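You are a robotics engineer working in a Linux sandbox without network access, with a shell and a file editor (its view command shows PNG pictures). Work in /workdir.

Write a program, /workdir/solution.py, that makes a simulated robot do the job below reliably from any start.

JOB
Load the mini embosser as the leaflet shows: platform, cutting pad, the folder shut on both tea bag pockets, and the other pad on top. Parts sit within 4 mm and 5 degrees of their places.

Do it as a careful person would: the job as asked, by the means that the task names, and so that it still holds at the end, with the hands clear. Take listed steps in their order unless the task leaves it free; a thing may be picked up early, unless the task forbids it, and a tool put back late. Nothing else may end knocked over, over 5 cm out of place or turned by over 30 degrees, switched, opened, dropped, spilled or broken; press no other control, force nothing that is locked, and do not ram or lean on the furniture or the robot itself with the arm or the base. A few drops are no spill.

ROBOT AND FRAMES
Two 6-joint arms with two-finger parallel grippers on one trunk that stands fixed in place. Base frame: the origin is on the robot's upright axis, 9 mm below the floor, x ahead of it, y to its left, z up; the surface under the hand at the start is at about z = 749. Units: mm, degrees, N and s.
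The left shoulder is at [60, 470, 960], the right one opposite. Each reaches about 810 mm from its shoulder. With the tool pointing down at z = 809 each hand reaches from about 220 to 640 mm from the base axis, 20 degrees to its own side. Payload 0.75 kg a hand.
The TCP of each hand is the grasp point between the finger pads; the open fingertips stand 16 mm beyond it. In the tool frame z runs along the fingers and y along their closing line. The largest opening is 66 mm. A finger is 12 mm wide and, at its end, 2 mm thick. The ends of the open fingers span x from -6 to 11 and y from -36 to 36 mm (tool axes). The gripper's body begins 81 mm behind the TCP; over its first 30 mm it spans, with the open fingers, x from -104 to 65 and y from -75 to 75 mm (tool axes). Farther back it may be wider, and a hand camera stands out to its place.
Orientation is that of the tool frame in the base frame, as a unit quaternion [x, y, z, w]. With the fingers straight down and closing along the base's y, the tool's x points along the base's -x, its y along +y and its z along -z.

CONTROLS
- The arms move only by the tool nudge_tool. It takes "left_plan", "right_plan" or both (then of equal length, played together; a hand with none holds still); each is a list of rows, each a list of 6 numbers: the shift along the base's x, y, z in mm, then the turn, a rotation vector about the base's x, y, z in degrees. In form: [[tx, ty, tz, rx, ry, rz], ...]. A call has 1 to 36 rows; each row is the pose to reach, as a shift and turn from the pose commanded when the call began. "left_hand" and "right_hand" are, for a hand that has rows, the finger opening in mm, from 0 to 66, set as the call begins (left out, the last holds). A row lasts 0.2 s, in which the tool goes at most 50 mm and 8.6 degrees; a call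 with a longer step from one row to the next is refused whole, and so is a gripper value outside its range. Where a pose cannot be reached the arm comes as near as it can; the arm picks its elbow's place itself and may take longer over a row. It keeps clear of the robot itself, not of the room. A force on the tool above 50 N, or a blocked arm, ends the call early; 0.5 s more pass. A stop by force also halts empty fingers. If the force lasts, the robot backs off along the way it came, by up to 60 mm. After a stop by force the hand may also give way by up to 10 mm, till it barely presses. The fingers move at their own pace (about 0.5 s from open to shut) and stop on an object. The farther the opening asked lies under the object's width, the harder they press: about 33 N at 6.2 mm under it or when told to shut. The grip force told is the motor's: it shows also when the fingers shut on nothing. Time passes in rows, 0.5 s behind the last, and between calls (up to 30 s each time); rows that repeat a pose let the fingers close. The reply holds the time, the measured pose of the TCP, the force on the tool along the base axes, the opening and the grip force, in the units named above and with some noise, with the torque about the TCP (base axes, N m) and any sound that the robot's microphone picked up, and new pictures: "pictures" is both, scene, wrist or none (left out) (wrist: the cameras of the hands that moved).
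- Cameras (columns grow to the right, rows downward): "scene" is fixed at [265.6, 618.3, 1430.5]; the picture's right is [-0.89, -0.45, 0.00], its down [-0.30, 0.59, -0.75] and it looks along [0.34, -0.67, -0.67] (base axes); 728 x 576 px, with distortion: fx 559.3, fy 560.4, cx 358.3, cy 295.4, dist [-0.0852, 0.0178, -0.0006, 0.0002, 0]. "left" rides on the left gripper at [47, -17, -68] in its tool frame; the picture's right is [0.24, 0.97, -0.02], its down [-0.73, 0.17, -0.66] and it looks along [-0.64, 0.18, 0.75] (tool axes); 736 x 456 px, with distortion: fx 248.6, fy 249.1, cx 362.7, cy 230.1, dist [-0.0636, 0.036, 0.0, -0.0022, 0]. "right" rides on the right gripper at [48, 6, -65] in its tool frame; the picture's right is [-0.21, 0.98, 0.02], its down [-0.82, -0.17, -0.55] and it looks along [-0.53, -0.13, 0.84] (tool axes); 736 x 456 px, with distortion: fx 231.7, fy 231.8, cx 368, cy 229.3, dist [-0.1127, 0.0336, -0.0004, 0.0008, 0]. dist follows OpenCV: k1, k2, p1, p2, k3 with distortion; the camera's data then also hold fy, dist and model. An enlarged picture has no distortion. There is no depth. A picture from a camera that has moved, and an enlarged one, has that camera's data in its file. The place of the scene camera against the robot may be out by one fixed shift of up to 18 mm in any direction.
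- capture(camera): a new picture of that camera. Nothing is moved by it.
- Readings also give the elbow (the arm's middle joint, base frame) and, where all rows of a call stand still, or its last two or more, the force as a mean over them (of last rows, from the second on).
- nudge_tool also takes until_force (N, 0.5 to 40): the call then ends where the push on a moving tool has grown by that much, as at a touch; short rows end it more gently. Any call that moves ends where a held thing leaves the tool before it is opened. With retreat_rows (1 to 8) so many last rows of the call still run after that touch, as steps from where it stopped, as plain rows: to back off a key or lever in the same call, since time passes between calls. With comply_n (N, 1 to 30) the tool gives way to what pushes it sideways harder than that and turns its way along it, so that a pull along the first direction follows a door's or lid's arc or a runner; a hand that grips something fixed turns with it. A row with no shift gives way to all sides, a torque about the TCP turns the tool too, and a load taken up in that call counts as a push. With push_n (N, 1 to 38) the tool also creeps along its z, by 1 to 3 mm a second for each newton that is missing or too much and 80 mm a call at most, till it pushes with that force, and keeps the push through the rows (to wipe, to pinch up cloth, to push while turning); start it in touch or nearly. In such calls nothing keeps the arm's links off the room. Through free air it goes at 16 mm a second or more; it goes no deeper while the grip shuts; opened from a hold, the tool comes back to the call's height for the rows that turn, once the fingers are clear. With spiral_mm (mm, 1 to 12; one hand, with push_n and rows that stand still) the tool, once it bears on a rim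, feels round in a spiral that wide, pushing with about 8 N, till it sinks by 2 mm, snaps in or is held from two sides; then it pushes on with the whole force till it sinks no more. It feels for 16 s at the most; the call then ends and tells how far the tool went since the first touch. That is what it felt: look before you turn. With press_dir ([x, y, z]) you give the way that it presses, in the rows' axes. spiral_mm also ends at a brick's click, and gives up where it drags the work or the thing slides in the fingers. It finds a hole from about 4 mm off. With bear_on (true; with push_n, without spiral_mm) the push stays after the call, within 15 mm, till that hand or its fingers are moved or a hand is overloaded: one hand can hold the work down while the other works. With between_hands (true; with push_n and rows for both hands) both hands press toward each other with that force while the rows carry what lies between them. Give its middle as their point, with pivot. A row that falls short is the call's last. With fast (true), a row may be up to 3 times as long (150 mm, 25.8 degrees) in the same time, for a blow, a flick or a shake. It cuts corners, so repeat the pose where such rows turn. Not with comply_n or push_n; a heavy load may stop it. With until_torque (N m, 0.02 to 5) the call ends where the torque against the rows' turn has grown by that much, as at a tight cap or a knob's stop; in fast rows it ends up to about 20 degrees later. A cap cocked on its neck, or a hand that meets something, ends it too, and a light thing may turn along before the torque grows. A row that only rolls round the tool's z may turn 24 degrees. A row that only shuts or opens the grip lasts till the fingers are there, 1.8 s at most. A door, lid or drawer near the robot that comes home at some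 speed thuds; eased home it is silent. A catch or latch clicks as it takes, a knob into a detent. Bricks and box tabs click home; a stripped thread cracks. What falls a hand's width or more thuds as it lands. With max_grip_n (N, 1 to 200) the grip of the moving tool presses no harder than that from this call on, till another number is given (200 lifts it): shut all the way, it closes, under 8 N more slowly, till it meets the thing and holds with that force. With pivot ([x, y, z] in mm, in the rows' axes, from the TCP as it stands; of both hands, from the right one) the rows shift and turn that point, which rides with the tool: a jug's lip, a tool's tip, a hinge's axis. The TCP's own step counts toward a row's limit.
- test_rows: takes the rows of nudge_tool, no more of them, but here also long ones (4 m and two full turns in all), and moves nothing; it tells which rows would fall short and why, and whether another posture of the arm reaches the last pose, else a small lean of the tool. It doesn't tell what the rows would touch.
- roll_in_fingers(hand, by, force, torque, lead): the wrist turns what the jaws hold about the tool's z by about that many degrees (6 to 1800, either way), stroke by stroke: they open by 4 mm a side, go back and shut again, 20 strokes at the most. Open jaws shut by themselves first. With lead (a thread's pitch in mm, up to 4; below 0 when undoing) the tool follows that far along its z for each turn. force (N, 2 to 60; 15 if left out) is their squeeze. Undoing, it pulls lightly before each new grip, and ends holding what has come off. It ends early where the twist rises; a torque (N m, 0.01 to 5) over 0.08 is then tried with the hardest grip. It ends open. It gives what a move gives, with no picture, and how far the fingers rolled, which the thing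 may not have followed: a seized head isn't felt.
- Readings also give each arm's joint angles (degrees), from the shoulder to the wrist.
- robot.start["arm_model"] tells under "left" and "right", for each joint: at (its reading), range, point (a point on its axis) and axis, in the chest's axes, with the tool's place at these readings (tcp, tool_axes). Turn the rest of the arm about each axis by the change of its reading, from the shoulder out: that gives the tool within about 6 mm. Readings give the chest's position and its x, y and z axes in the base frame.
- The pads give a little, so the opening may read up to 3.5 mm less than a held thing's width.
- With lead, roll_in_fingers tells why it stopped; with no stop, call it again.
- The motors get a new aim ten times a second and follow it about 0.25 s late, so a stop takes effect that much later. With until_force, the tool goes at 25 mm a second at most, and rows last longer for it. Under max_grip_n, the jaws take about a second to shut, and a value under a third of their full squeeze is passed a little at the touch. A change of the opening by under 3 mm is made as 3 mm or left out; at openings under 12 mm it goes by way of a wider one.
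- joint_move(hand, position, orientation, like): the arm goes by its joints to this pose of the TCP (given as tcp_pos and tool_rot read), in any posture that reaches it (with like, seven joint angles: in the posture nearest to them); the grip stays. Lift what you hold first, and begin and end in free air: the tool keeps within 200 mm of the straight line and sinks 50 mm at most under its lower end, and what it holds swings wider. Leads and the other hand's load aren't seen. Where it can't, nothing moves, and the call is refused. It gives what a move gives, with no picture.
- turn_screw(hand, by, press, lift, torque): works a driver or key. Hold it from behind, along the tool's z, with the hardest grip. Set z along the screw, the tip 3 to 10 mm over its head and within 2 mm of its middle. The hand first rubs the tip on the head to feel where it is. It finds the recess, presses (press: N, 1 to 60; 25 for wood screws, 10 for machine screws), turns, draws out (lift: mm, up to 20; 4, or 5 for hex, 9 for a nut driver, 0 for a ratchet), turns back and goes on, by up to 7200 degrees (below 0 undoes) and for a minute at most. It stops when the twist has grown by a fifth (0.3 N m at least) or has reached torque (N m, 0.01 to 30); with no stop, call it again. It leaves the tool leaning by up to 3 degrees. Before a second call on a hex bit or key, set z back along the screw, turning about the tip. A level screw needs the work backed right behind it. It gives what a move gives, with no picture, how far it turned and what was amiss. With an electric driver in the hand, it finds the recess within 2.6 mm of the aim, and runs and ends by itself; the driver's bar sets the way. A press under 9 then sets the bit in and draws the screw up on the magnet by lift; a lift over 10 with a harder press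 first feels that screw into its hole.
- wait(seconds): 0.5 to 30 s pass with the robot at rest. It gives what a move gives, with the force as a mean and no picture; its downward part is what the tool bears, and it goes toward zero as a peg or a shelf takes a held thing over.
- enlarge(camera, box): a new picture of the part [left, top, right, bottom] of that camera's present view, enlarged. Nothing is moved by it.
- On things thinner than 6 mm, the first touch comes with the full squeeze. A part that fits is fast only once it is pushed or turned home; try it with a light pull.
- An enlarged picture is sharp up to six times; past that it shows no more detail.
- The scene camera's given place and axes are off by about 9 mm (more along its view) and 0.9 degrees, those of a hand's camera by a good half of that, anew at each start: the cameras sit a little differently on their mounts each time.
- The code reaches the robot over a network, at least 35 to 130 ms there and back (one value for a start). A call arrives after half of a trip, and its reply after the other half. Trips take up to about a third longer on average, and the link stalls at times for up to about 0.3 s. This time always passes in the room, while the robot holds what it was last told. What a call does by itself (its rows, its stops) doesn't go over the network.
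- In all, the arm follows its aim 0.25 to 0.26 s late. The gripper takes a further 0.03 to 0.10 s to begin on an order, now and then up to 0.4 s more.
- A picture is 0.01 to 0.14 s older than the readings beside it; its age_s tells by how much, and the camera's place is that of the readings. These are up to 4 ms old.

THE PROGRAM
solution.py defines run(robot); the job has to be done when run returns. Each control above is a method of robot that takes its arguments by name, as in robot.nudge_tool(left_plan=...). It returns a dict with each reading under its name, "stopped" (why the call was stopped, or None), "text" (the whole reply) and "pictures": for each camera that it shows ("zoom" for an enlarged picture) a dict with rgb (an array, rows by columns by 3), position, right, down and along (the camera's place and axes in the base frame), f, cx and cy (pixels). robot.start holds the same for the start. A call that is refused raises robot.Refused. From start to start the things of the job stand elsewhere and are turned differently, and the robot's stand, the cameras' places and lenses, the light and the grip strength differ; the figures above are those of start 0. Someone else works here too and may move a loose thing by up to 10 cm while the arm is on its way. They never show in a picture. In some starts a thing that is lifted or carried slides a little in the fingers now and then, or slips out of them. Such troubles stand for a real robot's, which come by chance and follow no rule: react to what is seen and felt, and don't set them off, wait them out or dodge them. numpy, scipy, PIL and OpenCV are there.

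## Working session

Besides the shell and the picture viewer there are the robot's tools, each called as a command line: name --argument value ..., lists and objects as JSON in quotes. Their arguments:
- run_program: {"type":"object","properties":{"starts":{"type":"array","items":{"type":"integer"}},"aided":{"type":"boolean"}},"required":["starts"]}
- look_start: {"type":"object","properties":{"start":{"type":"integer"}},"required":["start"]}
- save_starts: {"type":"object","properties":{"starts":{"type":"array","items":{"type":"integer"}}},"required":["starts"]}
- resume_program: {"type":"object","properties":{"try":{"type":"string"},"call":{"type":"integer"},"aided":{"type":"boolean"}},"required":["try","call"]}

Start 0 reads:
t: 0.0
left_tcp_pos: [330.4, 128.2, 1037.2]
left_tool_rot: [0.001, 1.0, 0.006, -0.004]
left_force: [-0.4, -0.7, 0.6]
left_torque: [0.05, 0.02, 0.01]
left_opening: 66.0
left_grip_force: 0.0
left_joint angles: [51.7, 15.7, 0.0, 73.4, 0.0, 91.8, 51.5]
left_elbow: [145.9, 360.9, 1233.2]
right_tcp_pos: [393.4, -252.6, 1019.6]
right_tool_rot: [-0.001, 1.0, -0.004, -0.006]
right_force: [0.3, -0.8, -0.3]
right_torque: [0.0, 0.0, -0.04]
right_opening: 66.0
right_grip_force: 0.1
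right_joint angles: [33.1, 8.4, 0.0, 87.1, 0.0, 85.4, 32.9]
right_elbow: [146.1, -414.0, 1248.2]
chest position: [-0.0, 0.1, 960.1]
chest axes: [[1.0, -0.0005, 0.0], [0.0005, 1.0, 0.0], [0.0, 0.0, 1.0]]
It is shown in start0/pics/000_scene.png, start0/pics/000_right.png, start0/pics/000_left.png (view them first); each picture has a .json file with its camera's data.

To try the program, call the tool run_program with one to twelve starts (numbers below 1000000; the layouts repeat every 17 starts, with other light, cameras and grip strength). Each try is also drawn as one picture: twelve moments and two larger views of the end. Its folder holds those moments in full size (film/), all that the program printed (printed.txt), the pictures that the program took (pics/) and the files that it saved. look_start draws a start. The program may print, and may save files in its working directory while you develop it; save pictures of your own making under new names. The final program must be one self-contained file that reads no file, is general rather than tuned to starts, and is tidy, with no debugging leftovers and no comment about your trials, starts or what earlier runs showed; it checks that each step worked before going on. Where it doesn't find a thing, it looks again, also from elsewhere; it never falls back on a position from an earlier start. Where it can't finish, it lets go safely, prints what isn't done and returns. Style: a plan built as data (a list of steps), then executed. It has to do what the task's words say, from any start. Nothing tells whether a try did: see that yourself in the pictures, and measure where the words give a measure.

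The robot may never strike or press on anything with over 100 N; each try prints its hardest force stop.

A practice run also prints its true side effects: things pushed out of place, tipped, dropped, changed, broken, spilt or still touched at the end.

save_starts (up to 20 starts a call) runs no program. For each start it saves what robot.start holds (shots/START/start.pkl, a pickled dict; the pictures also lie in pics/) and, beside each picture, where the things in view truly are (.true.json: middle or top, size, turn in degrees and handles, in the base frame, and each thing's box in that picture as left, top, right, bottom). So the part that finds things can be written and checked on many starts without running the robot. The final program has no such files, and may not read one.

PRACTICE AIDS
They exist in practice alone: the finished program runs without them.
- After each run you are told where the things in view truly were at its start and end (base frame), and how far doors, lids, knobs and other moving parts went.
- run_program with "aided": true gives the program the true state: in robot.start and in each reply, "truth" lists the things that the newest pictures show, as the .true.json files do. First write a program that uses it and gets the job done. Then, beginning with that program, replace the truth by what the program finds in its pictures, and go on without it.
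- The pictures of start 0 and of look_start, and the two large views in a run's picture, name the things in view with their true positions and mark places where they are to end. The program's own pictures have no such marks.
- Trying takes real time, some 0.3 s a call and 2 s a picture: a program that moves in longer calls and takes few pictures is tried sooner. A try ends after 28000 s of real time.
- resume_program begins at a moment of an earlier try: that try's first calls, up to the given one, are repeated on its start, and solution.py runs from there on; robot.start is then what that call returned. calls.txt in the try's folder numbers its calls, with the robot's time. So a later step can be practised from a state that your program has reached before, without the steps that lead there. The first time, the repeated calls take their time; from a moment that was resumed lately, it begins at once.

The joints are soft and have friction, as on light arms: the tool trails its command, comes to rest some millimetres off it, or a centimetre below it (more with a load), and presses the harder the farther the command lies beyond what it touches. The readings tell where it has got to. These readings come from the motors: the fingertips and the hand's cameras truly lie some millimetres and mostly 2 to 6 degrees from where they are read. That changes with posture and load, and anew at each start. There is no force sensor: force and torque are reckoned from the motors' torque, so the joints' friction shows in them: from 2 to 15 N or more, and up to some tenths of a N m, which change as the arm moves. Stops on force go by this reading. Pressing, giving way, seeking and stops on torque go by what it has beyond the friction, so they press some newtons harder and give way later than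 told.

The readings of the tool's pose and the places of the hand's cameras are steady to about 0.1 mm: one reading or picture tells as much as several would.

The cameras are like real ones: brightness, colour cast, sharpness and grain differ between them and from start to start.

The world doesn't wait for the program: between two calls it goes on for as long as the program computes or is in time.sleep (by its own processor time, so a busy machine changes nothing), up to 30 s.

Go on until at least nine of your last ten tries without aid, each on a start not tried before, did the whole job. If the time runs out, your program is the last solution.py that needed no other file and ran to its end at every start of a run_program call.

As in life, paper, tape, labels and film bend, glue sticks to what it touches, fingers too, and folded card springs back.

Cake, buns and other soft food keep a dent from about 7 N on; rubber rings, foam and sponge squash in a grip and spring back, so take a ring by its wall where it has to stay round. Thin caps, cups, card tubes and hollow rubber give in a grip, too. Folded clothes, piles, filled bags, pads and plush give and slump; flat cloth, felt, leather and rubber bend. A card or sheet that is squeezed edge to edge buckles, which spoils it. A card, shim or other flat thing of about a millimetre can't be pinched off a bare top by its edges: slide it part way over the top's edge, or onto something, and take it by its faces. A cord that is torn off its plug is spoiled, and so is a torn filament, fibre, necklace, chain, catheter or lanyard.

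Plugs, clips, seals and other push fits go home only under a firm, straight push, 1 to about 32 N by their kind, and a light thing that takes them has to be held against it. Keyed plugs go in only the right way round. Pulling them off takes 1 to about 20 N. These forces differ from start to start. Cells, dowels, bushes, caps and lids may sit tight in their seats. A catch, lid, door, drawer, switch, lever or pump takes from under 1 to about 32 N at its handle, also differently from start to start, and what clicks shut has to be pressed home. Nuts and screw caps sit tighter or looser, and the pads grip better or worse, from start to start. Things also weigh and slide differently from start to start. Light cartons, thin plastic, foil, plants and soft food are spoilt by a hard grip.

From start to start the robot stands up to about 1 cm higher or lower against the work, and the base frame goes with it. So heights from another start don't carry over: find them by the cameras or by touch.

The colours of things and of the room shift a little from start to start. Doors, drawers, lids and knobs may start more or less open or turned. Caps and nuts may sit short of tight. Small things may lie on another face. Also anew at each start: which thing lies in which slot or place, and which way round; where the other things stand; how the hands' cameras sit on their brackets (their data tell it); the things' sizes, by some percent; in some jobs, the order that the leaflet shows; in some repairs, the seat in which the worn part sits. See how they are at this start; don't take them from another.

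```bash
cd /workdir; ls -laR . | head -50; cat start0/pics/*.json; nproc; free -g; python3 -c "import cv2,scipy,numpy;print(cv2.__version__,scipy.__version__,numpy.__version__)"
```

```text
.:
total 16
drwxr-xr-x  4 agent agent 4096 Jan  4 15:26 .
drwxr-xr-x 22 root  root  4096 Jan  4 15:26 ..
drwxr-xr-x  2 agent agent 4096 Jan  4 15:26 pics
drwxr-xr-x  3 agent agent 4096 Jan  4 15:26 start0

./pics:
total 8
drwxr-xr-x 2 agent agent 4096 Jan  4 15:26 .
drwxr-xr-x 4 agent agent 4096 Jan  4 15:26 ..

./start0:
total 12
drwxr-xr-x 3 agent agent 4096 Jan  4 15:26 .
drwxr-xr-x 4 agent agent 4096 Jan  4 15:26 ..
drwxr-xr-x 2 agent agent 4096 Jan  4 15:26 pics

./start0/pics:
total 1492
drwxr-xr-x 2 agent agent   4096 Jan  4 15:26 .
drwxr-xr-x 3 agent agent   4096 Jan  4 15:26 ..
-rw-r--r-- 1 agent agent    269 Jan  1  1970 000_left.json
-rw-r--r-- 1 agent agent 440840 Jan  1  1970 000_left.png
-rw-r--r-- 1 agent agent    274 Jan  1  1970 000_right.json
-rw-r--r-- 1 agent agent 391026 Jan  1  1970 000_right.png
-rw-r--r-- 1 agent agent    276 Jan  1  1970 000_scene.json
-rw-r--r-- 1 agent agent 670808 Jan  1  1970 000_scene.png
{"position": [284.4, 110.2, 1104.2], "right": [-0.2366, 0.9709, 0.0368], "down": [0.7359, 0.1544, 0.6592], "along": [0.6344, 0.183, -0.751], "f": 248.6, "cx": 362.7, "cy": 230.1, "fy": 249.1, "dist": [-0.0636, 0.036, 0.0, -0.0022, 0], "model": "radial", "age_s": 0.043}{"position": [346.6, -246.3, 1084.9], "right": [0.2119, 0.9769, -0.0258], "down": [0.826, -0.165, 0.539], "along": [0.5224, -0.1356, -0.8419], "f": 231.7, "cx": 368.0, "cy": 229.3, "fy": 231.8, "dist": [-0.1127, 0.0336, -0.0004, 0.0008, 0], "model": "radial", "age_s": 0.05}{"position": [265.6, 618.3, 1430.5], "right": [-0.8923, -0.4515, 0.0], "down": [-0.3006, 0.5941, -0.7461], "along": [0.3369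, -0.6657, -0.6658], "f": 559.3, "cx": 358.3, "cy": 295.4, "fy": 560.4, "dist": [-0.0852, 0.0178, -0.0006, 0.0002, 0], "model": "radial", "age_s": 0.057}2
               total        used        free      shared  buff/cache   available
Mem:               3           0           3           0           0           3
Swap:              0           0           0
4.12.0 1.16.1 2.3.5
```

View /workdir/start0/pics/000_scene.png

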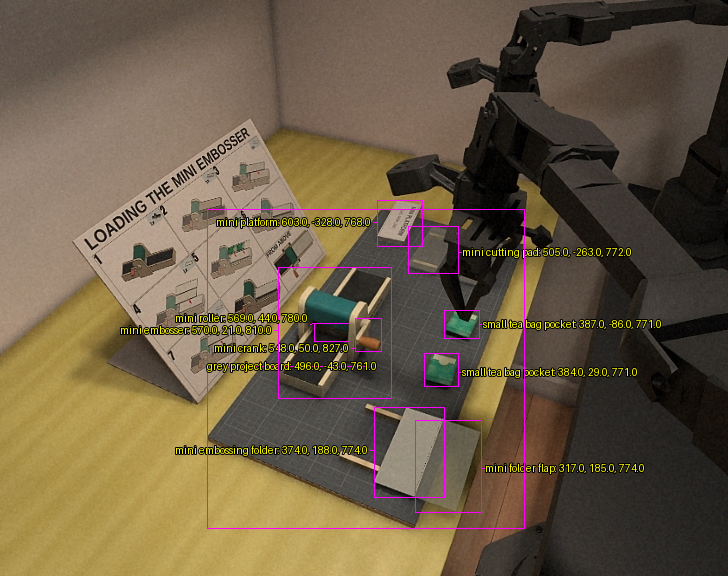

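View /workdir/start0/pics/000_right.png

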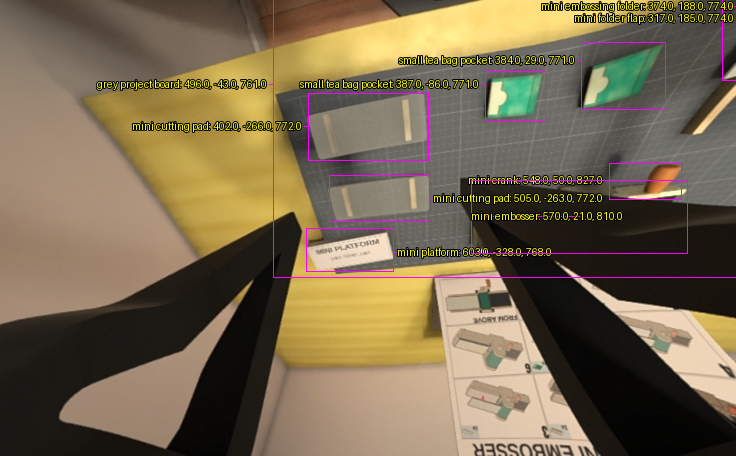

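View /workdir/start0/pics/000_left.png

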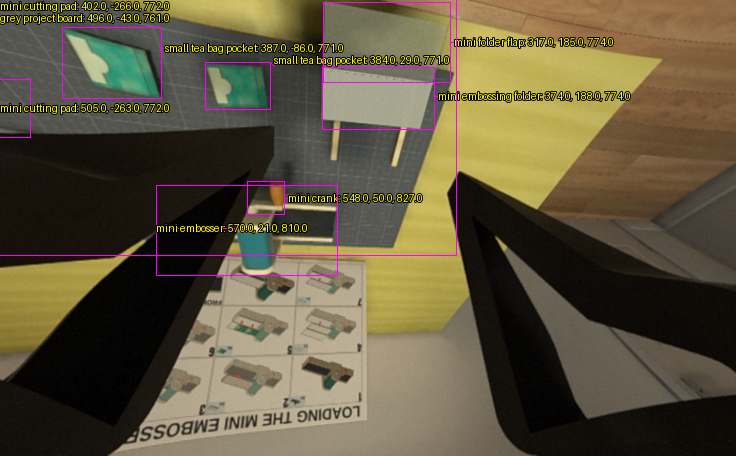

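save_starts --starts '[0,1,2,3,4,5,6,7,8,9,10,11,12,13,14,15,16,17,18,19]'

```text
shots/0: start.pkl, pics/000_scene.true.json, pics/000_right.true.json, pics/000_left.true.json
shots/1: start.pkl, pics/000_scene.true.json, pics/000_right.true.json, pics/000_left.true.json
shots/2: start.pkl, pics/000_scene.true.json, pics/000_right.true.json, pics/000_left.true.json
shots/3: start.pkl, pics/000_scene.true.json, pics/000_right.true.json, pics/000_left.true.json
shots/4: start.pkl, pics/000_scene.true.json, pics/000_right.true.json, pics/000_left.true.json
shots/5: start.pkl, pics/000_scene.true.json, pics/000_right.true.json, pics/000_left.true.json
shots/6: start.pkl, pics/000_scene.true.json, pics/000_right.true.json, pics/000_left.true.json
shots/7: start.pkl, pics/000_scene.true.json, pics/000_right.true.json, pics/000_left.true.json
shots/8: start.pkl, pics/000_scene.true.json, pics/000_right.true.json, pics/000_left.true.json
shots/9: start.pkl, pics/000_scene.true.json, pics/000_right.true.json, pics/000_left.true.json
shots/10: start.pkl, pics/000_scene.true.json, pics/000_right.true.json, pics/000_left.true.json
shots/11: start.pkl, pics/000_scene.true.json, pics/000_right.true.json, pics/000_left.true.json
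shots/12: start.pkl, pics/000_scene.true.json, pics/000_right.true.json, pics/000_left.true.json
shots/13: start.pkl, pics/000_scene.true.json, pics/000_right.true.json, pics/000_left.true.json
shots/14: start.pkl, pics/000_scene.true.json, pics/000_right.true.json, pics/000_left.true.json
shots/15: start.pkl, pics/000_scene.true.json, pics/000_right.true.json, pics/000_left.true.json
shots/16: start.pkl, pics/000_scene.true.json, pics/000_right.true.json, pics/000_left.true.json
shots/17: start.pkl, pics/000_scene.true.json, pics/000_right.true.json, pics/000_left.true.json
shots/18: start.pkl, pics/000_scene.true.json, pics/000_right.true.json, pics/000_left.true.json
shots/19: start.pkl, pics/000_scene.true.json, pics/000_right.true.json, pics/000_left.true.json
```

```bash
cd /workdir; cat > solution.py <<'E'
import numpy as np, pickle
from PIL import Image
def run(robot):
    s=robot.start
    print(s.keys())
    print(s['text'])
    print(s.get('truth'))
    print(s['arm_model'])
    for i,b in enumerate([[60,110,340,410],[80,200,200,300],[150,160,270,260],[200,120,320,220],[120,260,240,360],[180,210,300,310],[230,190,350,290],[150,310,270,410],[270,255,400,405],[360,190,480,290],[400,295,500,395],[330,390,490,520]]):
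        r=robot.enlarge(camera='scene',box=b)
        print({k:(v if k!='rgb' else v.shape) for k,v in r['pictures']['zoom'].items()})
E
```

```text
(no output)
```

run_program --starts '[0]' --aided true

```text
start 0: the program ran to its end; ended at 1 s after 12 calls; force stops 0; side effects: none; picture: runs/002_start0/film.png
truly, at the start (base frame, mm): mini platform middle [603.0, -328.0, 768.0], turned 96.0 degrees; mini cutting pad middle [505.0, -263.0, 772.0], turned -89.0 degrees; mini embossing folder middle [374.0, 188.0, 774.0], turned 93.0 degrees; small tea bag pocket middle [384.0, 29.0, 771.0], turned -83.0 degrees; small tea bag pocket middle [387.0, -86.0, 771.0], turned -91.0 degrees; mini cutting pad middle [402.0, -266.0, 772.0], turned -88.0 degrees; mini folder flap middle [317.0, 185.0, 774.0], turned to 180.0 degrees (shut 0.0, open 180.0); mini crank middle [548.0, 50.0, 827.0], turned to -0.0 degrees (shut 0.0, open 360.0); grey project board middle [496.0, -43.0, 761.0], turned -88.0 degrees; mini embosser middle [570.0, 21.0, 810.0], turned -88.0 degrees; mini roller middle [569.0, 44.0, 780.0], turned to -0.0 degrees (shut 0.0, open 360.0)
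truly, at the end (base frame, mm): mini platform middle [603.0, -328.0, 768.0], turned 96.0 degrees; mini cutting pad middle [505.0, -263.0, 772.0], turned -89.0 degrees; mini embossing folder middle [374.0, 188.0, 774.0], turned 93.0 degrees; small tea bag pocket middle [384.0, 29.0, 771.0], turned -83.0 degrees; small tea bag pocket middle [387.0, -86.0, 771.0], turned -91.0 degrees; mini cutting pad middle [402.0, -266.0, 772.0], turned -88.0 degrees; mini folder flap middle [317.0, 185.0, 774.0], turned to 180.0 degrees (shut 0.0, open 180.0); mini crank middle [548.0, 50.0, 827.0], turned to -0.0 degrees (shut 0.0, open 360.0); grey project board middle [496.0, -43.0, 761.0], turned -88.0 degrees; mini embosser middle [570.0, 21.0, 810.0], turned -88.0 degrees; mini roller middle [569.0, 44.0, 780.0], turned to -0.0 degrees (shut 0.0, open 360.0)
truly, parts that move: mini folder flap turns from 0 (shut) to 180 (open) degrees: 180 at the start, 180 to 180 on the way, 180 at the end; mini crank turns from 0 (shut) to 360 (open) degrees: -0 at the start, -0 to -0 on the way, -0 at the end; mini roller turns from 0 (shut) to 360 (open) degrees: -0 at the start, -0 to -0 on the way, -0 at the end
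0.4515,  0.    ]), 'down': array([-0.3006,  0.5941, -0.7461]), 'along': array([ 0.3369, -0.6657, -0.6658]), 'f': 3153.1, 'cx': 1210.4, 'cy': 774.3, 'age_s': 0.031, 'rgb': (575, 728, 3)}
{'position': array([ 265.6,  618.3, 1430.5]), 'right': array([-0.8923, -0.4515,  0.    ]), 'down': array([-0.3006,  0.5941, -0.7461]), 'along': array([ 0.3369, -0.6657, -0.6658]), 'f': 3144.9, 'cx': 923.6, 'cy': 998.4, 'age_s': 0.054, 'rgb': (575, 728, 3)}
{'position': array([ 265.6,  618.3, 1430.5]), 'right': array([-0.8923, -0.4515,  0.    ]), 'down': array([-0.3006,  0.5941, -0.7461]), 'along': array([ 0.3369, -0.6657, -0.6658]), 'f': 3166.6, 'cx': 1386.4, 'cy': 202.9, 'age_s': 0.034, 'rgb': (575, 728, 3)}
{'position': array([ 265.6,  618.3, 1430.5]), 'right': array([-0.8923, -0.4515,  0.    ]), 'down': array([-0.3006,  0.5941, -0.7461]), 'along': array([ 0.3369, -0.6657, -0.6658]), 'f': 3185.9, 'cx': 1043.4, 'cy': 490.5, 'age_s': 0.048, 'rgb': (575, 728, 3)}
{'position': array([ 265.6,  618.3, 1430.5]), 'right': array([-0.8923, -0.4515,  0.    ]), 'down': array([-0.3006,  0.5941, -0.7461]), 'along': array([ 0.3369, -0.6657, -0.6658]), 'f': 3196.9, 'cx': 757.0, 'cy': 605.6, 'age_s': 0.038, 'rgb': (575, 728, 3)}
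{'position': array([ 265.6,  618.3, 1430.5]), 'right': array([-0.8923, -0.4515,  0.    ]), 'down': array([-0.3006,  0.5941, -0.7461]), 'along': array([ 0.3369, -0.6657, -0.6658]), 'f': 3161.2, 'cx': 1212.2, 'cy': -82.6, 'age_s': 0.051, 'rgb': (575, 728, 3)}
{'position': array([ 265.6,  618.3, 1430.5]), 'right': array([-0.8923, -0.4515,  0.    ]), 'down': array([-0.3006,  0.5941, -0.7461]), 'along': array([ 0.3369, -0.6657, -0.6658]), 'f': 2137.5, 'cx': 453.6, 'cy': 154.3, 'age_s': 0.042, 'rgb': (575, 728, 3)}
{'position': array([ 265.6,  618.3, 1430.5]), 'right': array([-0.8923, -0.4515,  0.    ]), 'down': array([-0.3006,  0.5941, -0.7461]), 'along': array([ 0.3369, -0.6657, -0.6658]), 'f': 3199.7, 'cx': 8.8, 'cy': 605.7, 'age_s': 0.055, 'rgb': (575, 728, 3)}
{'position': array([ 265.6,  618.3, 1430.5]), 'right': array([-0.8923, -0.4515,  0.    ]), 'down': array([-0.3006,  0.5941, -0.7461]), 'along': array([ 0.3369, -0.6657, -0.6658]), 'f': 3191.4, 'cx': -162.7, 'cy': 2.4, 'age_s': 0.045, 'rgb': (575, 728, 3)}
{'position': array([ 265.6,  618.3, 1430.5]), 'right': array([-0.8923, -0.4515,  0.    ]), 'down': array([-0.3006,  0.5941, -0.7461]), 'along': array([ 0.3369, -0.6657, -0.6658]), 'f': 2402.9, 'cx': 137.4, 'cy': -406.9, 'age_s': 0.026, 'rgb': (575, 728, 3)}
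```

```bash
cd /workdir; ls -R runs | head -60; head -c 9000 runs/002_start0/printed.txt; cat shots/0/pics/000_scene.true.json
```

```text
runs:
002_start0

runs/002_start0:
calls.txt
film
film.png
pics
printed.txt
solution.py

runs/002_start0/film:
00_0s.png
01_0s.png
02_0s.png
03_0s.png
04_0s.png
05_0s.png
06_1s.png
07_1s.png
08_1s.png
09_1s.png
10_1s.png
11_1s.png

runs/002_start0/pics:
000_left.json
000_left.png
000_right.json
000_right.png
000_scene.json
000_scene.png
001_zoom.json
001_zoom.png
002_zoom.json
002_zoom.png
003_zoom.json
003_zoom.png
004_zoom.json
004_zoom.png
005_zoom.json
005_zoom.png
006_zoom.json
006_zoom.png
007_zoom.json
007_zoom.png
008_zoom.json
008_zoom.png
009_zoom.json
009_zoom.png
010_zoom.json
010_zoom.png
011_zoom.json
011_zoom.png
012_zoom.json
012_zoom.png
dict_keys(['stopped', 'text', 't', 'left_tcp_pos', 'left_tool_rot', 'left_force', 'left_torque', 'left_opening', 'left_grip_force', 'left_joint angles', 'left_elbow', 'right_tcp_pos', 'right_tool_rot', 'right_force', 'right_torque', 'right_opening', 'right_grip_force', 'right_joint angles', 'right_elbow', 'chest position', 'chest axes', 'truth', 'pictures', 'arm_model'])
t: 0.0
left_tcp_pos: [330.4, 128.2, 1037.2]
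left_tool_rot: [0.001, 1.0, 0.006, -0.004]
left_force: [-0.4, -0.7, 0.6]
left_torque: [0.05, 0.02, 0.01]
left_opening: 66.0
left_grip_force: 0.0
left_joint angles: [51.7, 15.7, 0.0, 73.4, 0.0, 91.8, 51.5]
left_elbow: [145.9, 360.9, 1233.2]
right_tcp_pos: [393.4, -252.6, 1019.6]
right_tool_rot: [-0.001, 1.0, -0.004, -0.006]
right_force: [0.3, -0.8, -0.3]
right_torque: [0.0, 0.0, -0.04]
right_opening: 66.0
right_grip_force: 0.1
right_joint angles: [33.1, 8.4, 0.0, 87.1, 0.0, 85.4, 32.9]
right_elbow: [146.1, -414.0, 1248.2]
chest position: [-0.0, 0.1, 960.1]
chest axes: [[1.0, -0.0005, 0.0], [0.0005, 1.0, 0.0], [0.0, 0.0, 1.0]]
[{'name': 'mini platform', 'centre': [603.0, -328.0, 768.0], 'size': [146.0, 58.0, 14.0], 'yaw': 96.0, 'tilt': 0, 'foot_top_z': [761.0, 774.0]}, {'name': 'mini cutting pad', 'centre': [505.0, -263.0, 772.0], 'size': [146.0, 58.0, 3.0], 'yaw': -89.0, 'tilt': 0, 'foot_top_z': [770.0, 775.0]}, {'name': 'mini embossing folder', 'centre': [374.0, 188.0, 774.0], 'size': [132.0, 56.0, 2.0], 'yaw': 93.0, 'tilt': 0, 'foot_top_z': [773.0, 775.0]}, {'name': 'small tea bag pocket', 'centre': [384.0, 29.0, 771.0], 'size': [58.0, 44.0, 1.0], 'yaw': -83.0, 'tilt': 0, 'foot_top_z': [771.0, 772.0]}, {'name': 'small tea bag pocket', 'centre': [387.0, -86.0, 771.0], 'size': [58.0, 44.0, 1.0], 'yaw': -91.0, 'tilt': 0, 'foot_top_z': [771.0, 772.0]}, {'name': 'mini cutting pad', 'centre': [402.0, -266.0, 772.0], 'size': [146.0, 58.0, 3.0], 'yaw': -88.0, 'tilt': 0, 'foot_top_z': [770.0, 775.0]}, {'name': 'mini folder flap', 'centre': [317.0, 185.0, 774.0], 'handles': [[289.0, 184.0, 774.0]], 'moves': 'turns', 'axis': [0.06, -1.0, 0.0], 'pivot': [346.0, 187.0, 776.0], 'now': 180.0, 'shut_open': [0.0, 180.0]}, {'name': 'mini crank', 'centre': [548.0, 50.0, 827.0], 'handles':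 [[488.0, 75.0, 827.0]], 'moves': 'turns', 'axis': [1.0, 0.03, 0.0], 'pivot': [569.0, 44.0, 827.0], 'now': -0.0, 'shut_open': [0.0, 360.0]}, {'name': 'grey project board', 'centre': [496.0, -43.0, 761.0], 'size': [660.0, 320.0, 24.0], 'yaw': -88.0, 'tilt': 0, 'foot_top_z': [749.0, 773.0]}, {'name': 'mini embosser', 'centre': [570.0, 21.0, 810.0], 'size': [275.0, 101.0, 98.0], 'yaw': -88.0, 'tilt': 0, 'foot_top_z': [761.0, 859.0]}, {'name': 'mini roller', 'centre': [569.0, 44.0, 780.0], 'moves': 'turns', 'axis': [-1.0, -0.03, 0.0], 'pivot': [569.0, 44.0, 780.0], 'now': -0.0, 'shut_open': [0.0, 360.0]}]
{'left': {'at': [51.66, 15.74, 0.0, 73.39, 0.01, 91.76, 51.54], 'range': [[-175.0, 175.0], [-104.0, 70.0], [0.0, 0.0], [2.0, 178.0], [-175.0, 175.0], [-105.0, 126.0], [-175.0, 175.0]], 'point': [[60.0, 470.0, -48.1], [60.0, 470.0, 0.0], [60.0, 470.0, 0.0], [146.0, 361.2, 272.6], [270.1, 204.4, 275.6], [332.1, 125.9, 277.2], [331.1, 127.2, 172.4]], 'axis': [[0.0, 0.0, -1.0], [0.7844, 0.6203, 0.0], [0.0, 0.0, 0.0], [0.7844, 0.6203, 0.0], [-0.6202, 0.7843, -0.0152], [0.7844, 0.6203, -0.0002], [0.0098, -0.012, 0.9999]], 'slides': [False, False, False, False, False, False, False], 'tcp': [330.2, 128.3, 77.4], 'tool_axes': [[-1.0, 0.0013, 0.009], [0.0014, 0.9999, 0.012], [-0.009, 0.012, -0.9999]]}, 'right': {'at': [33.12, 8.42, 0.0, 87.1, 0.02, 85.37, 32.95], 'range': [[-175.0, 175.0], [-104.0, 70.0], [0.0, 0.0], [2.0, 178.0], [-175.0, 175.0], [-105.0, 126.0], [-175.0, 175.0]], 'point': [[60.0, -470.0, -48.0], [60.0, -470.0, 0.0], [60.0, -470.0, 0.0], [146.1, -413.8, 288.0], [312.9, -305.0, 268.8], [396.2, -250.7, 259.2], [394.8, -251.5, 154.5]], 'axis': [[0.0, 0.0, 1.0], [-0.5464, 0.8375, 0.0], [0.0, 0.0, 0.0], [-0.5464, 0.8375, 0.0], [0.8336, 0.5439, -0.0962], [-0.5464, 0.8375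, 0.0003], [-0.0132, -0.0083, -0.9999]], 'slides': [False, False, False, False, False, False, False], 'tcp': [393.6, -252.3, 59.5], 'tool_axes': [[-0.9999, -0.0021, 0.0125], [-0.0022, 1.0, -0.0083], [-0.0125, -0.0083, -0.9999]]}}
{'position': array([ 265.6,  618.3, 1430.5]), 'right': array([-0.8923, -0.4515,  0.    ]), 'down': array([-0.3006,  0.5941, -0.7461]), 'along': array([ 0.3369, -0.6657, -0.6658]), 'f': 1040.6, 'cx': 667.8, 'cy': 355.5, 'age_s': 0.027, 'rgb': (575, 728, 3)}
{'position': array([ 265.6,  618.3, 1430.5]), 'right': array([-0.8923, -0.4515,  0.    ]), 'down': array([-0.3006,  0.5941, -0.7461]), 'along': array([ 0.3369, -0.6657, -0.6658]), 'f': 3144.9, 'cx': 1613.2, 'cy': 547.6, 'age_s': 0.05, 'rgb': (575, 728, 3)}
{'position': array([ 265.6,  618.3, 1430.5]), 'right': array([-0.8923, -0.4515,  0.    ]), 'down': array([-0.3006,  0.5941, -0.7461]), 'along': array([ 0.3369, -0.6657, -0.6658]), 'f': 3153.1, 'cx': 1210.4, 'cy': 774.3, 'age_s': 0.031, 'rgb': (575, 728, 3)}
{'position': array([ 265.6,  618.3, 1430.5]), 'right': array([-0.8923, -0.4515,  0.    ]), 'down': array([-0.3006,  0.5941, -0.7461]), 'along': array([ 0.3369, -0.6657, -0.6658]), 'f': 3144.9, 'cx': 923.6, 'cy': 998.4, 'age_s': 0.054, 'rgb': (575, 728, 3)}
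{'position': array([ 265.6,  618.3, 1430.5]), 'right': array([-0.8923, -0.4515,  0.    ]), 'down': array([-0.3006,  0.5941, -0.7461]), 'along': array([ 0.3369, -0.6657, -0.6658]), 'f': 3166.6, 'cx': 1386.4, 'cy': 202.9, 'age_s': 0.034, 'rgb': (575, 728, 3)}
{'position': array([ 265.6,  618.3, 1430.5]), 'right': array([-0.8923, -0.4515,  0.    ]), 'down': array([-0.3006,  0.5941, -0.7461]), 'along': array([ 0.3369, -0.6657, -0.6658]), 'f': 3185.9, 'cx': 1043.4, 'cy': 490.5, 'age_s': 0.048, 'rgb': (575, 728, 3)}
{'position': array([ 265.6,  618.3, 1430.5]), 'right': array([-0.8923, -0.4515,  0.    ]), 'down': array([-0.3006,  0.5941, -0.7461]), 'along': array([ 0.3369, -0.6657, -0.6658]), 'f': 3196.9, 'cx': 757.0, 'cy': 605.6, 'age_s': 0.038, 'rgb': (575, 728, 3)}
{'position': array([ 265.6,  618.3, 1430.5]), 'right': array([-0.8923, -0.4515,  0.    ]), 'down': array([-0.3006,  0.5941, -0.7461]), 'along': array([ 0.3369, -0.6657, -0.6658]), 'f': 3161.2, 'cx': 1212.2, 'cy': -82.6, 'age_s': 0.051, 'rgb': (575, 728, 3)}
{'position': array([ 265.6,  618.3, 1430.5]), 'right': array([-0.8923, -0.4515,  0.    ]), 'down': array([-0.3006,  0.5941, -0.7461]), 'along': array([ 0.3369, -0.6657, -0.6658]), 'f': 2137.5, 'cx': 453.6, 'cy': 154.3, 'age_s': 0.042, 'rgb': (575, 728, 3)}
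{'position': array([ 265.6,  618.3, 1430.5]), 'right': array([-0.8923, -0.4515,  0.    ]), 'down': array([-0.3006,  0.5941, -0.7461]), 'along': array([ 0.3369, -0.6657, -0.6658]), 'f': 3199.7, 'cx': 8.8, 'cy': 605.7, 'age_s': 0.055, 'rgb': (575, 728, 3)}
{'position': array([ 265.6,  618.3, 1430.5]), 'right': array([-0.8923, -0.4515,  0.    ]), 'down': array([-0.3006,  0.5941, -0.7461]), 'along': array([ 0.3369, -0.6657, -0.6658]), 'f': 3191.4, 'cx': -162.7, 'cy': 2.4, 'age_s': 0.045, 'rgb': (575, 728, 3)}
{'position': array([ 265.6,  618.3, 1430.5]), 'right': array([-0.8923, -0.4515,  0.    ]), 'down': array([-0.3006,  0.5941, -0.7461]), 'along': array([ 0.3369, -0.6657, -0.6658]), 'f': 2402.9, 'cx': 137.4, 'cy': -406.9, 'age_s': 0.026, 'rgb': (575, 728, 3)}
{"time_s": 0.0, "things": [{"name": "mini platform", "centre": [603.0, -328.0, 768.0], "size": [146.0, 58.0, 14.0], "yaw": 96.0, "tilt": 0, "foot_top_z": [761.0, 774.0], "box": [377, 200, 422, 246]}, {"name": "mini cutting pad", "centre": [505.0, -263.0, 772.0], "size": [146.0, 58.0, 3.0], "yaw": -89.0, "tilt": 0, "foot_top_z": [770.0, 775.0], "box": [408, 226, 458, 273]}, {"name": "mini embossing folder", "centre": [374.0, 188.0, 774.0], "size": [132.0, 56.0, 2.0], "yaw": 93.0, "tilt": 0, "foot_top_z": [773.0, 775.0], "box": [374, 407, 444, 497]}, {"name": "small tea bag pocket", "centre": [384.0, 29.0, 771.0], "size": [58.0, 44.0, 1.0], "yaw": -83.0, "tilt": 0, "foot_top_z": [771.0, 772.0], "box": [424, 353, 458, 386]}, {"name": "small tea bag pocket", "centre": [387.0, -86.0, 771.0], "size": [58.0, 44.0, 1.0], "yaw": -91.0, "tilt": 0, "foot_top_z": [771.0, 772.0], "box": [444, 310, 479, 338]}, {"name": "mini cutting pad", "centre": [402.0, -266.0, 772.0], "size": [146.0, 58.0, 3.0], "yaw": -88.0, "tilt": 0, "foot_top_z":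 [770.0, 775.0]}, {"name": "mini folder flap", "centre": [317.0, 185.0, 774.0], "handles": [[289.0, 184.0, 774.0]], "moves": "turns", "axis": [0.06, -1.0, 0.0], "pivot": [346.0, 187.0, 776.0], "now": 180.0, "shut_open": [0.0, 180.0], "box": [415, 420, 481, 512]}, {"name": "mini crank", "centre": [548.0, 50.0, 827.0], "handles": [[488.0, 75.0, 827.0]], "moves": "turns", "axis": [1.0, 0.03, 0.0], "pivot": [569.0, 44.0, 827.0], "now": -0.0, "shut_open": [0.0, 360.0], "box": [355, 318, 381, 351]}, {"name": "grey project board", "centre": [496.0, -43.0, 761.0], "size": [660.0, 320.0, 24.0], "yaw": -88.0, "tilt": 0, "foot_top_z": [749.0, 773.0], "box": [207, 209, 524, 528]}, {"name": "mini embosser", "centre": [570.0, 21.0, 810.0], "size": [275.0, 101.0, 98.0], "yaw": -88.0, "tilt": 0, "foot_top_z": [761.0, 859.0], "box": [278, 267, 391, 398]}, {"name": "mini roller", "centre": [569.0, 44.0, 780.0], "moves": "turns", "axis": [-1.0, -0.03, 0.0], "pivot": [569.0, 44.0, 780.0], "now": -0.0, "shut_open": [0.0, 360.0], "box": [314, 323, 349, 341]}]}
```

View /workdir/runs/002_start0/pics/001_zoom.png

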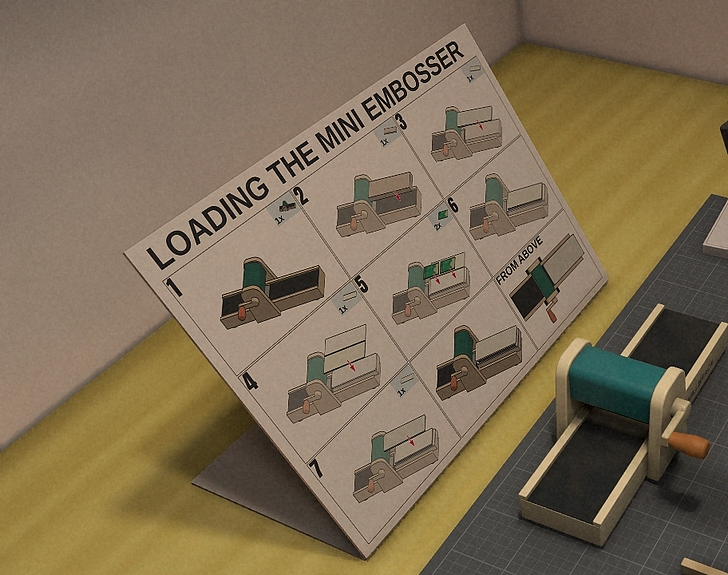

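View /workdir/runs/002_start0/film.png

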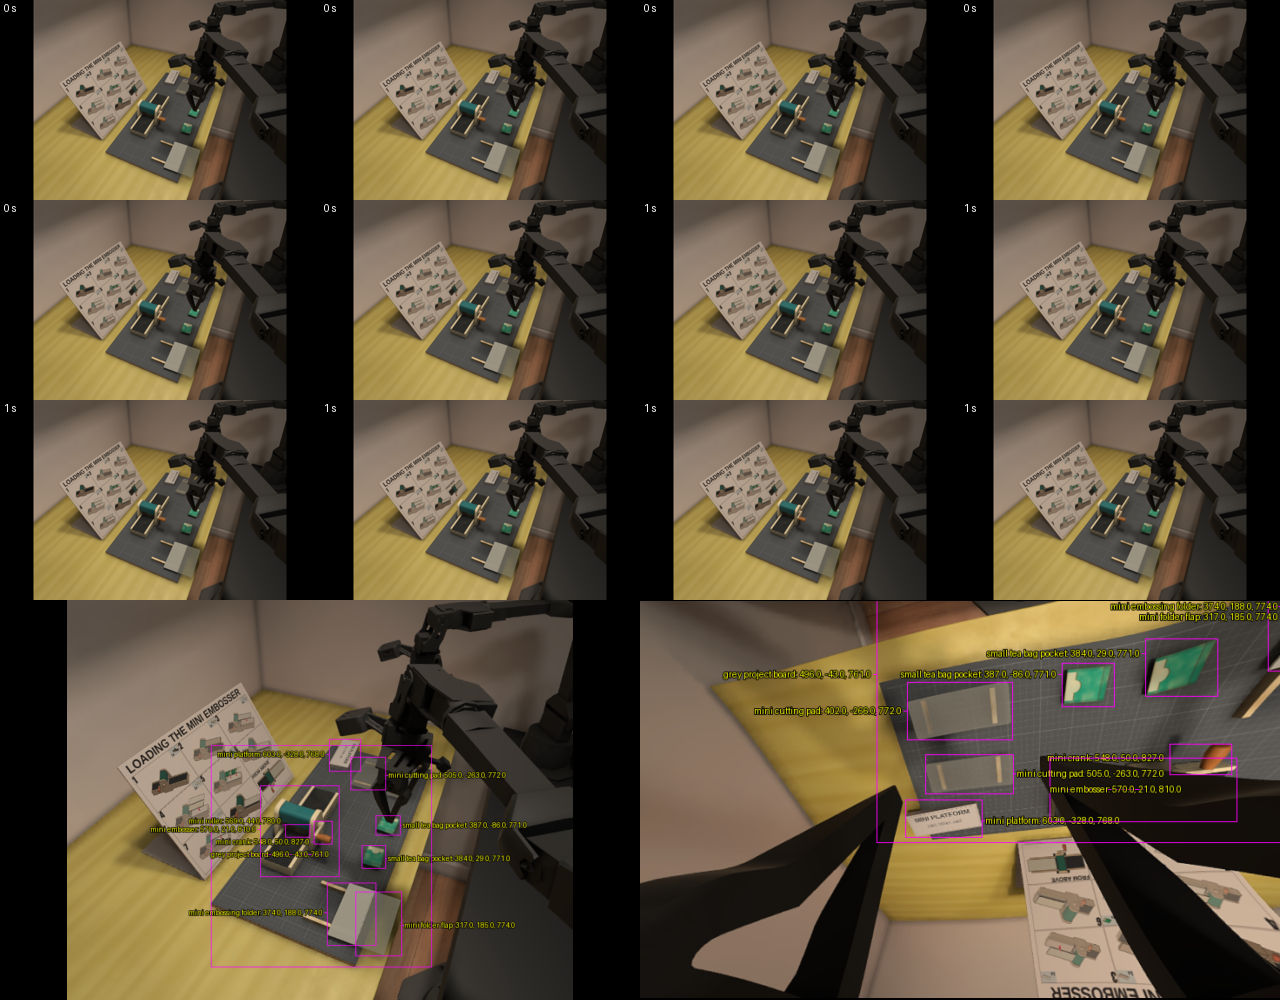

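```bash
cd /workdir; mkdir -p my; cat > mont.py <<'E'
import sys
from PIL import Image
def mont(files,out,cols=2,scale=1):
    ims=[Image.open(f).convert('RGB') if isinstance(f,str) else Image.fromarray(f) for f in files]
    ims=[i.resize((int(i.width*scale),int(i.height*scale)),Image.LANCZOS) for i in ims]
    w=max(i.width for i in ims);h=max(i.height for i in ims)
    rows=(len(ims)+cols-1)//cols
    M=Image.new('RGB',(w*cols,h*rows))
    for k,i in enumerate(ims): M.paste(i,((k%cols)*w,(k//cols)*h))
    M.save(out)
if __name__=='__main__':
    mont(sys.argv[4:],sys.argv[1],int(sys.argv[2]),float(sys.argv[3]))
E
python3 mont.py my/a.png 2 1 runs/002_start0/pics/0{09,10,11,12}_zoom.png
```

```text
(no output)
```

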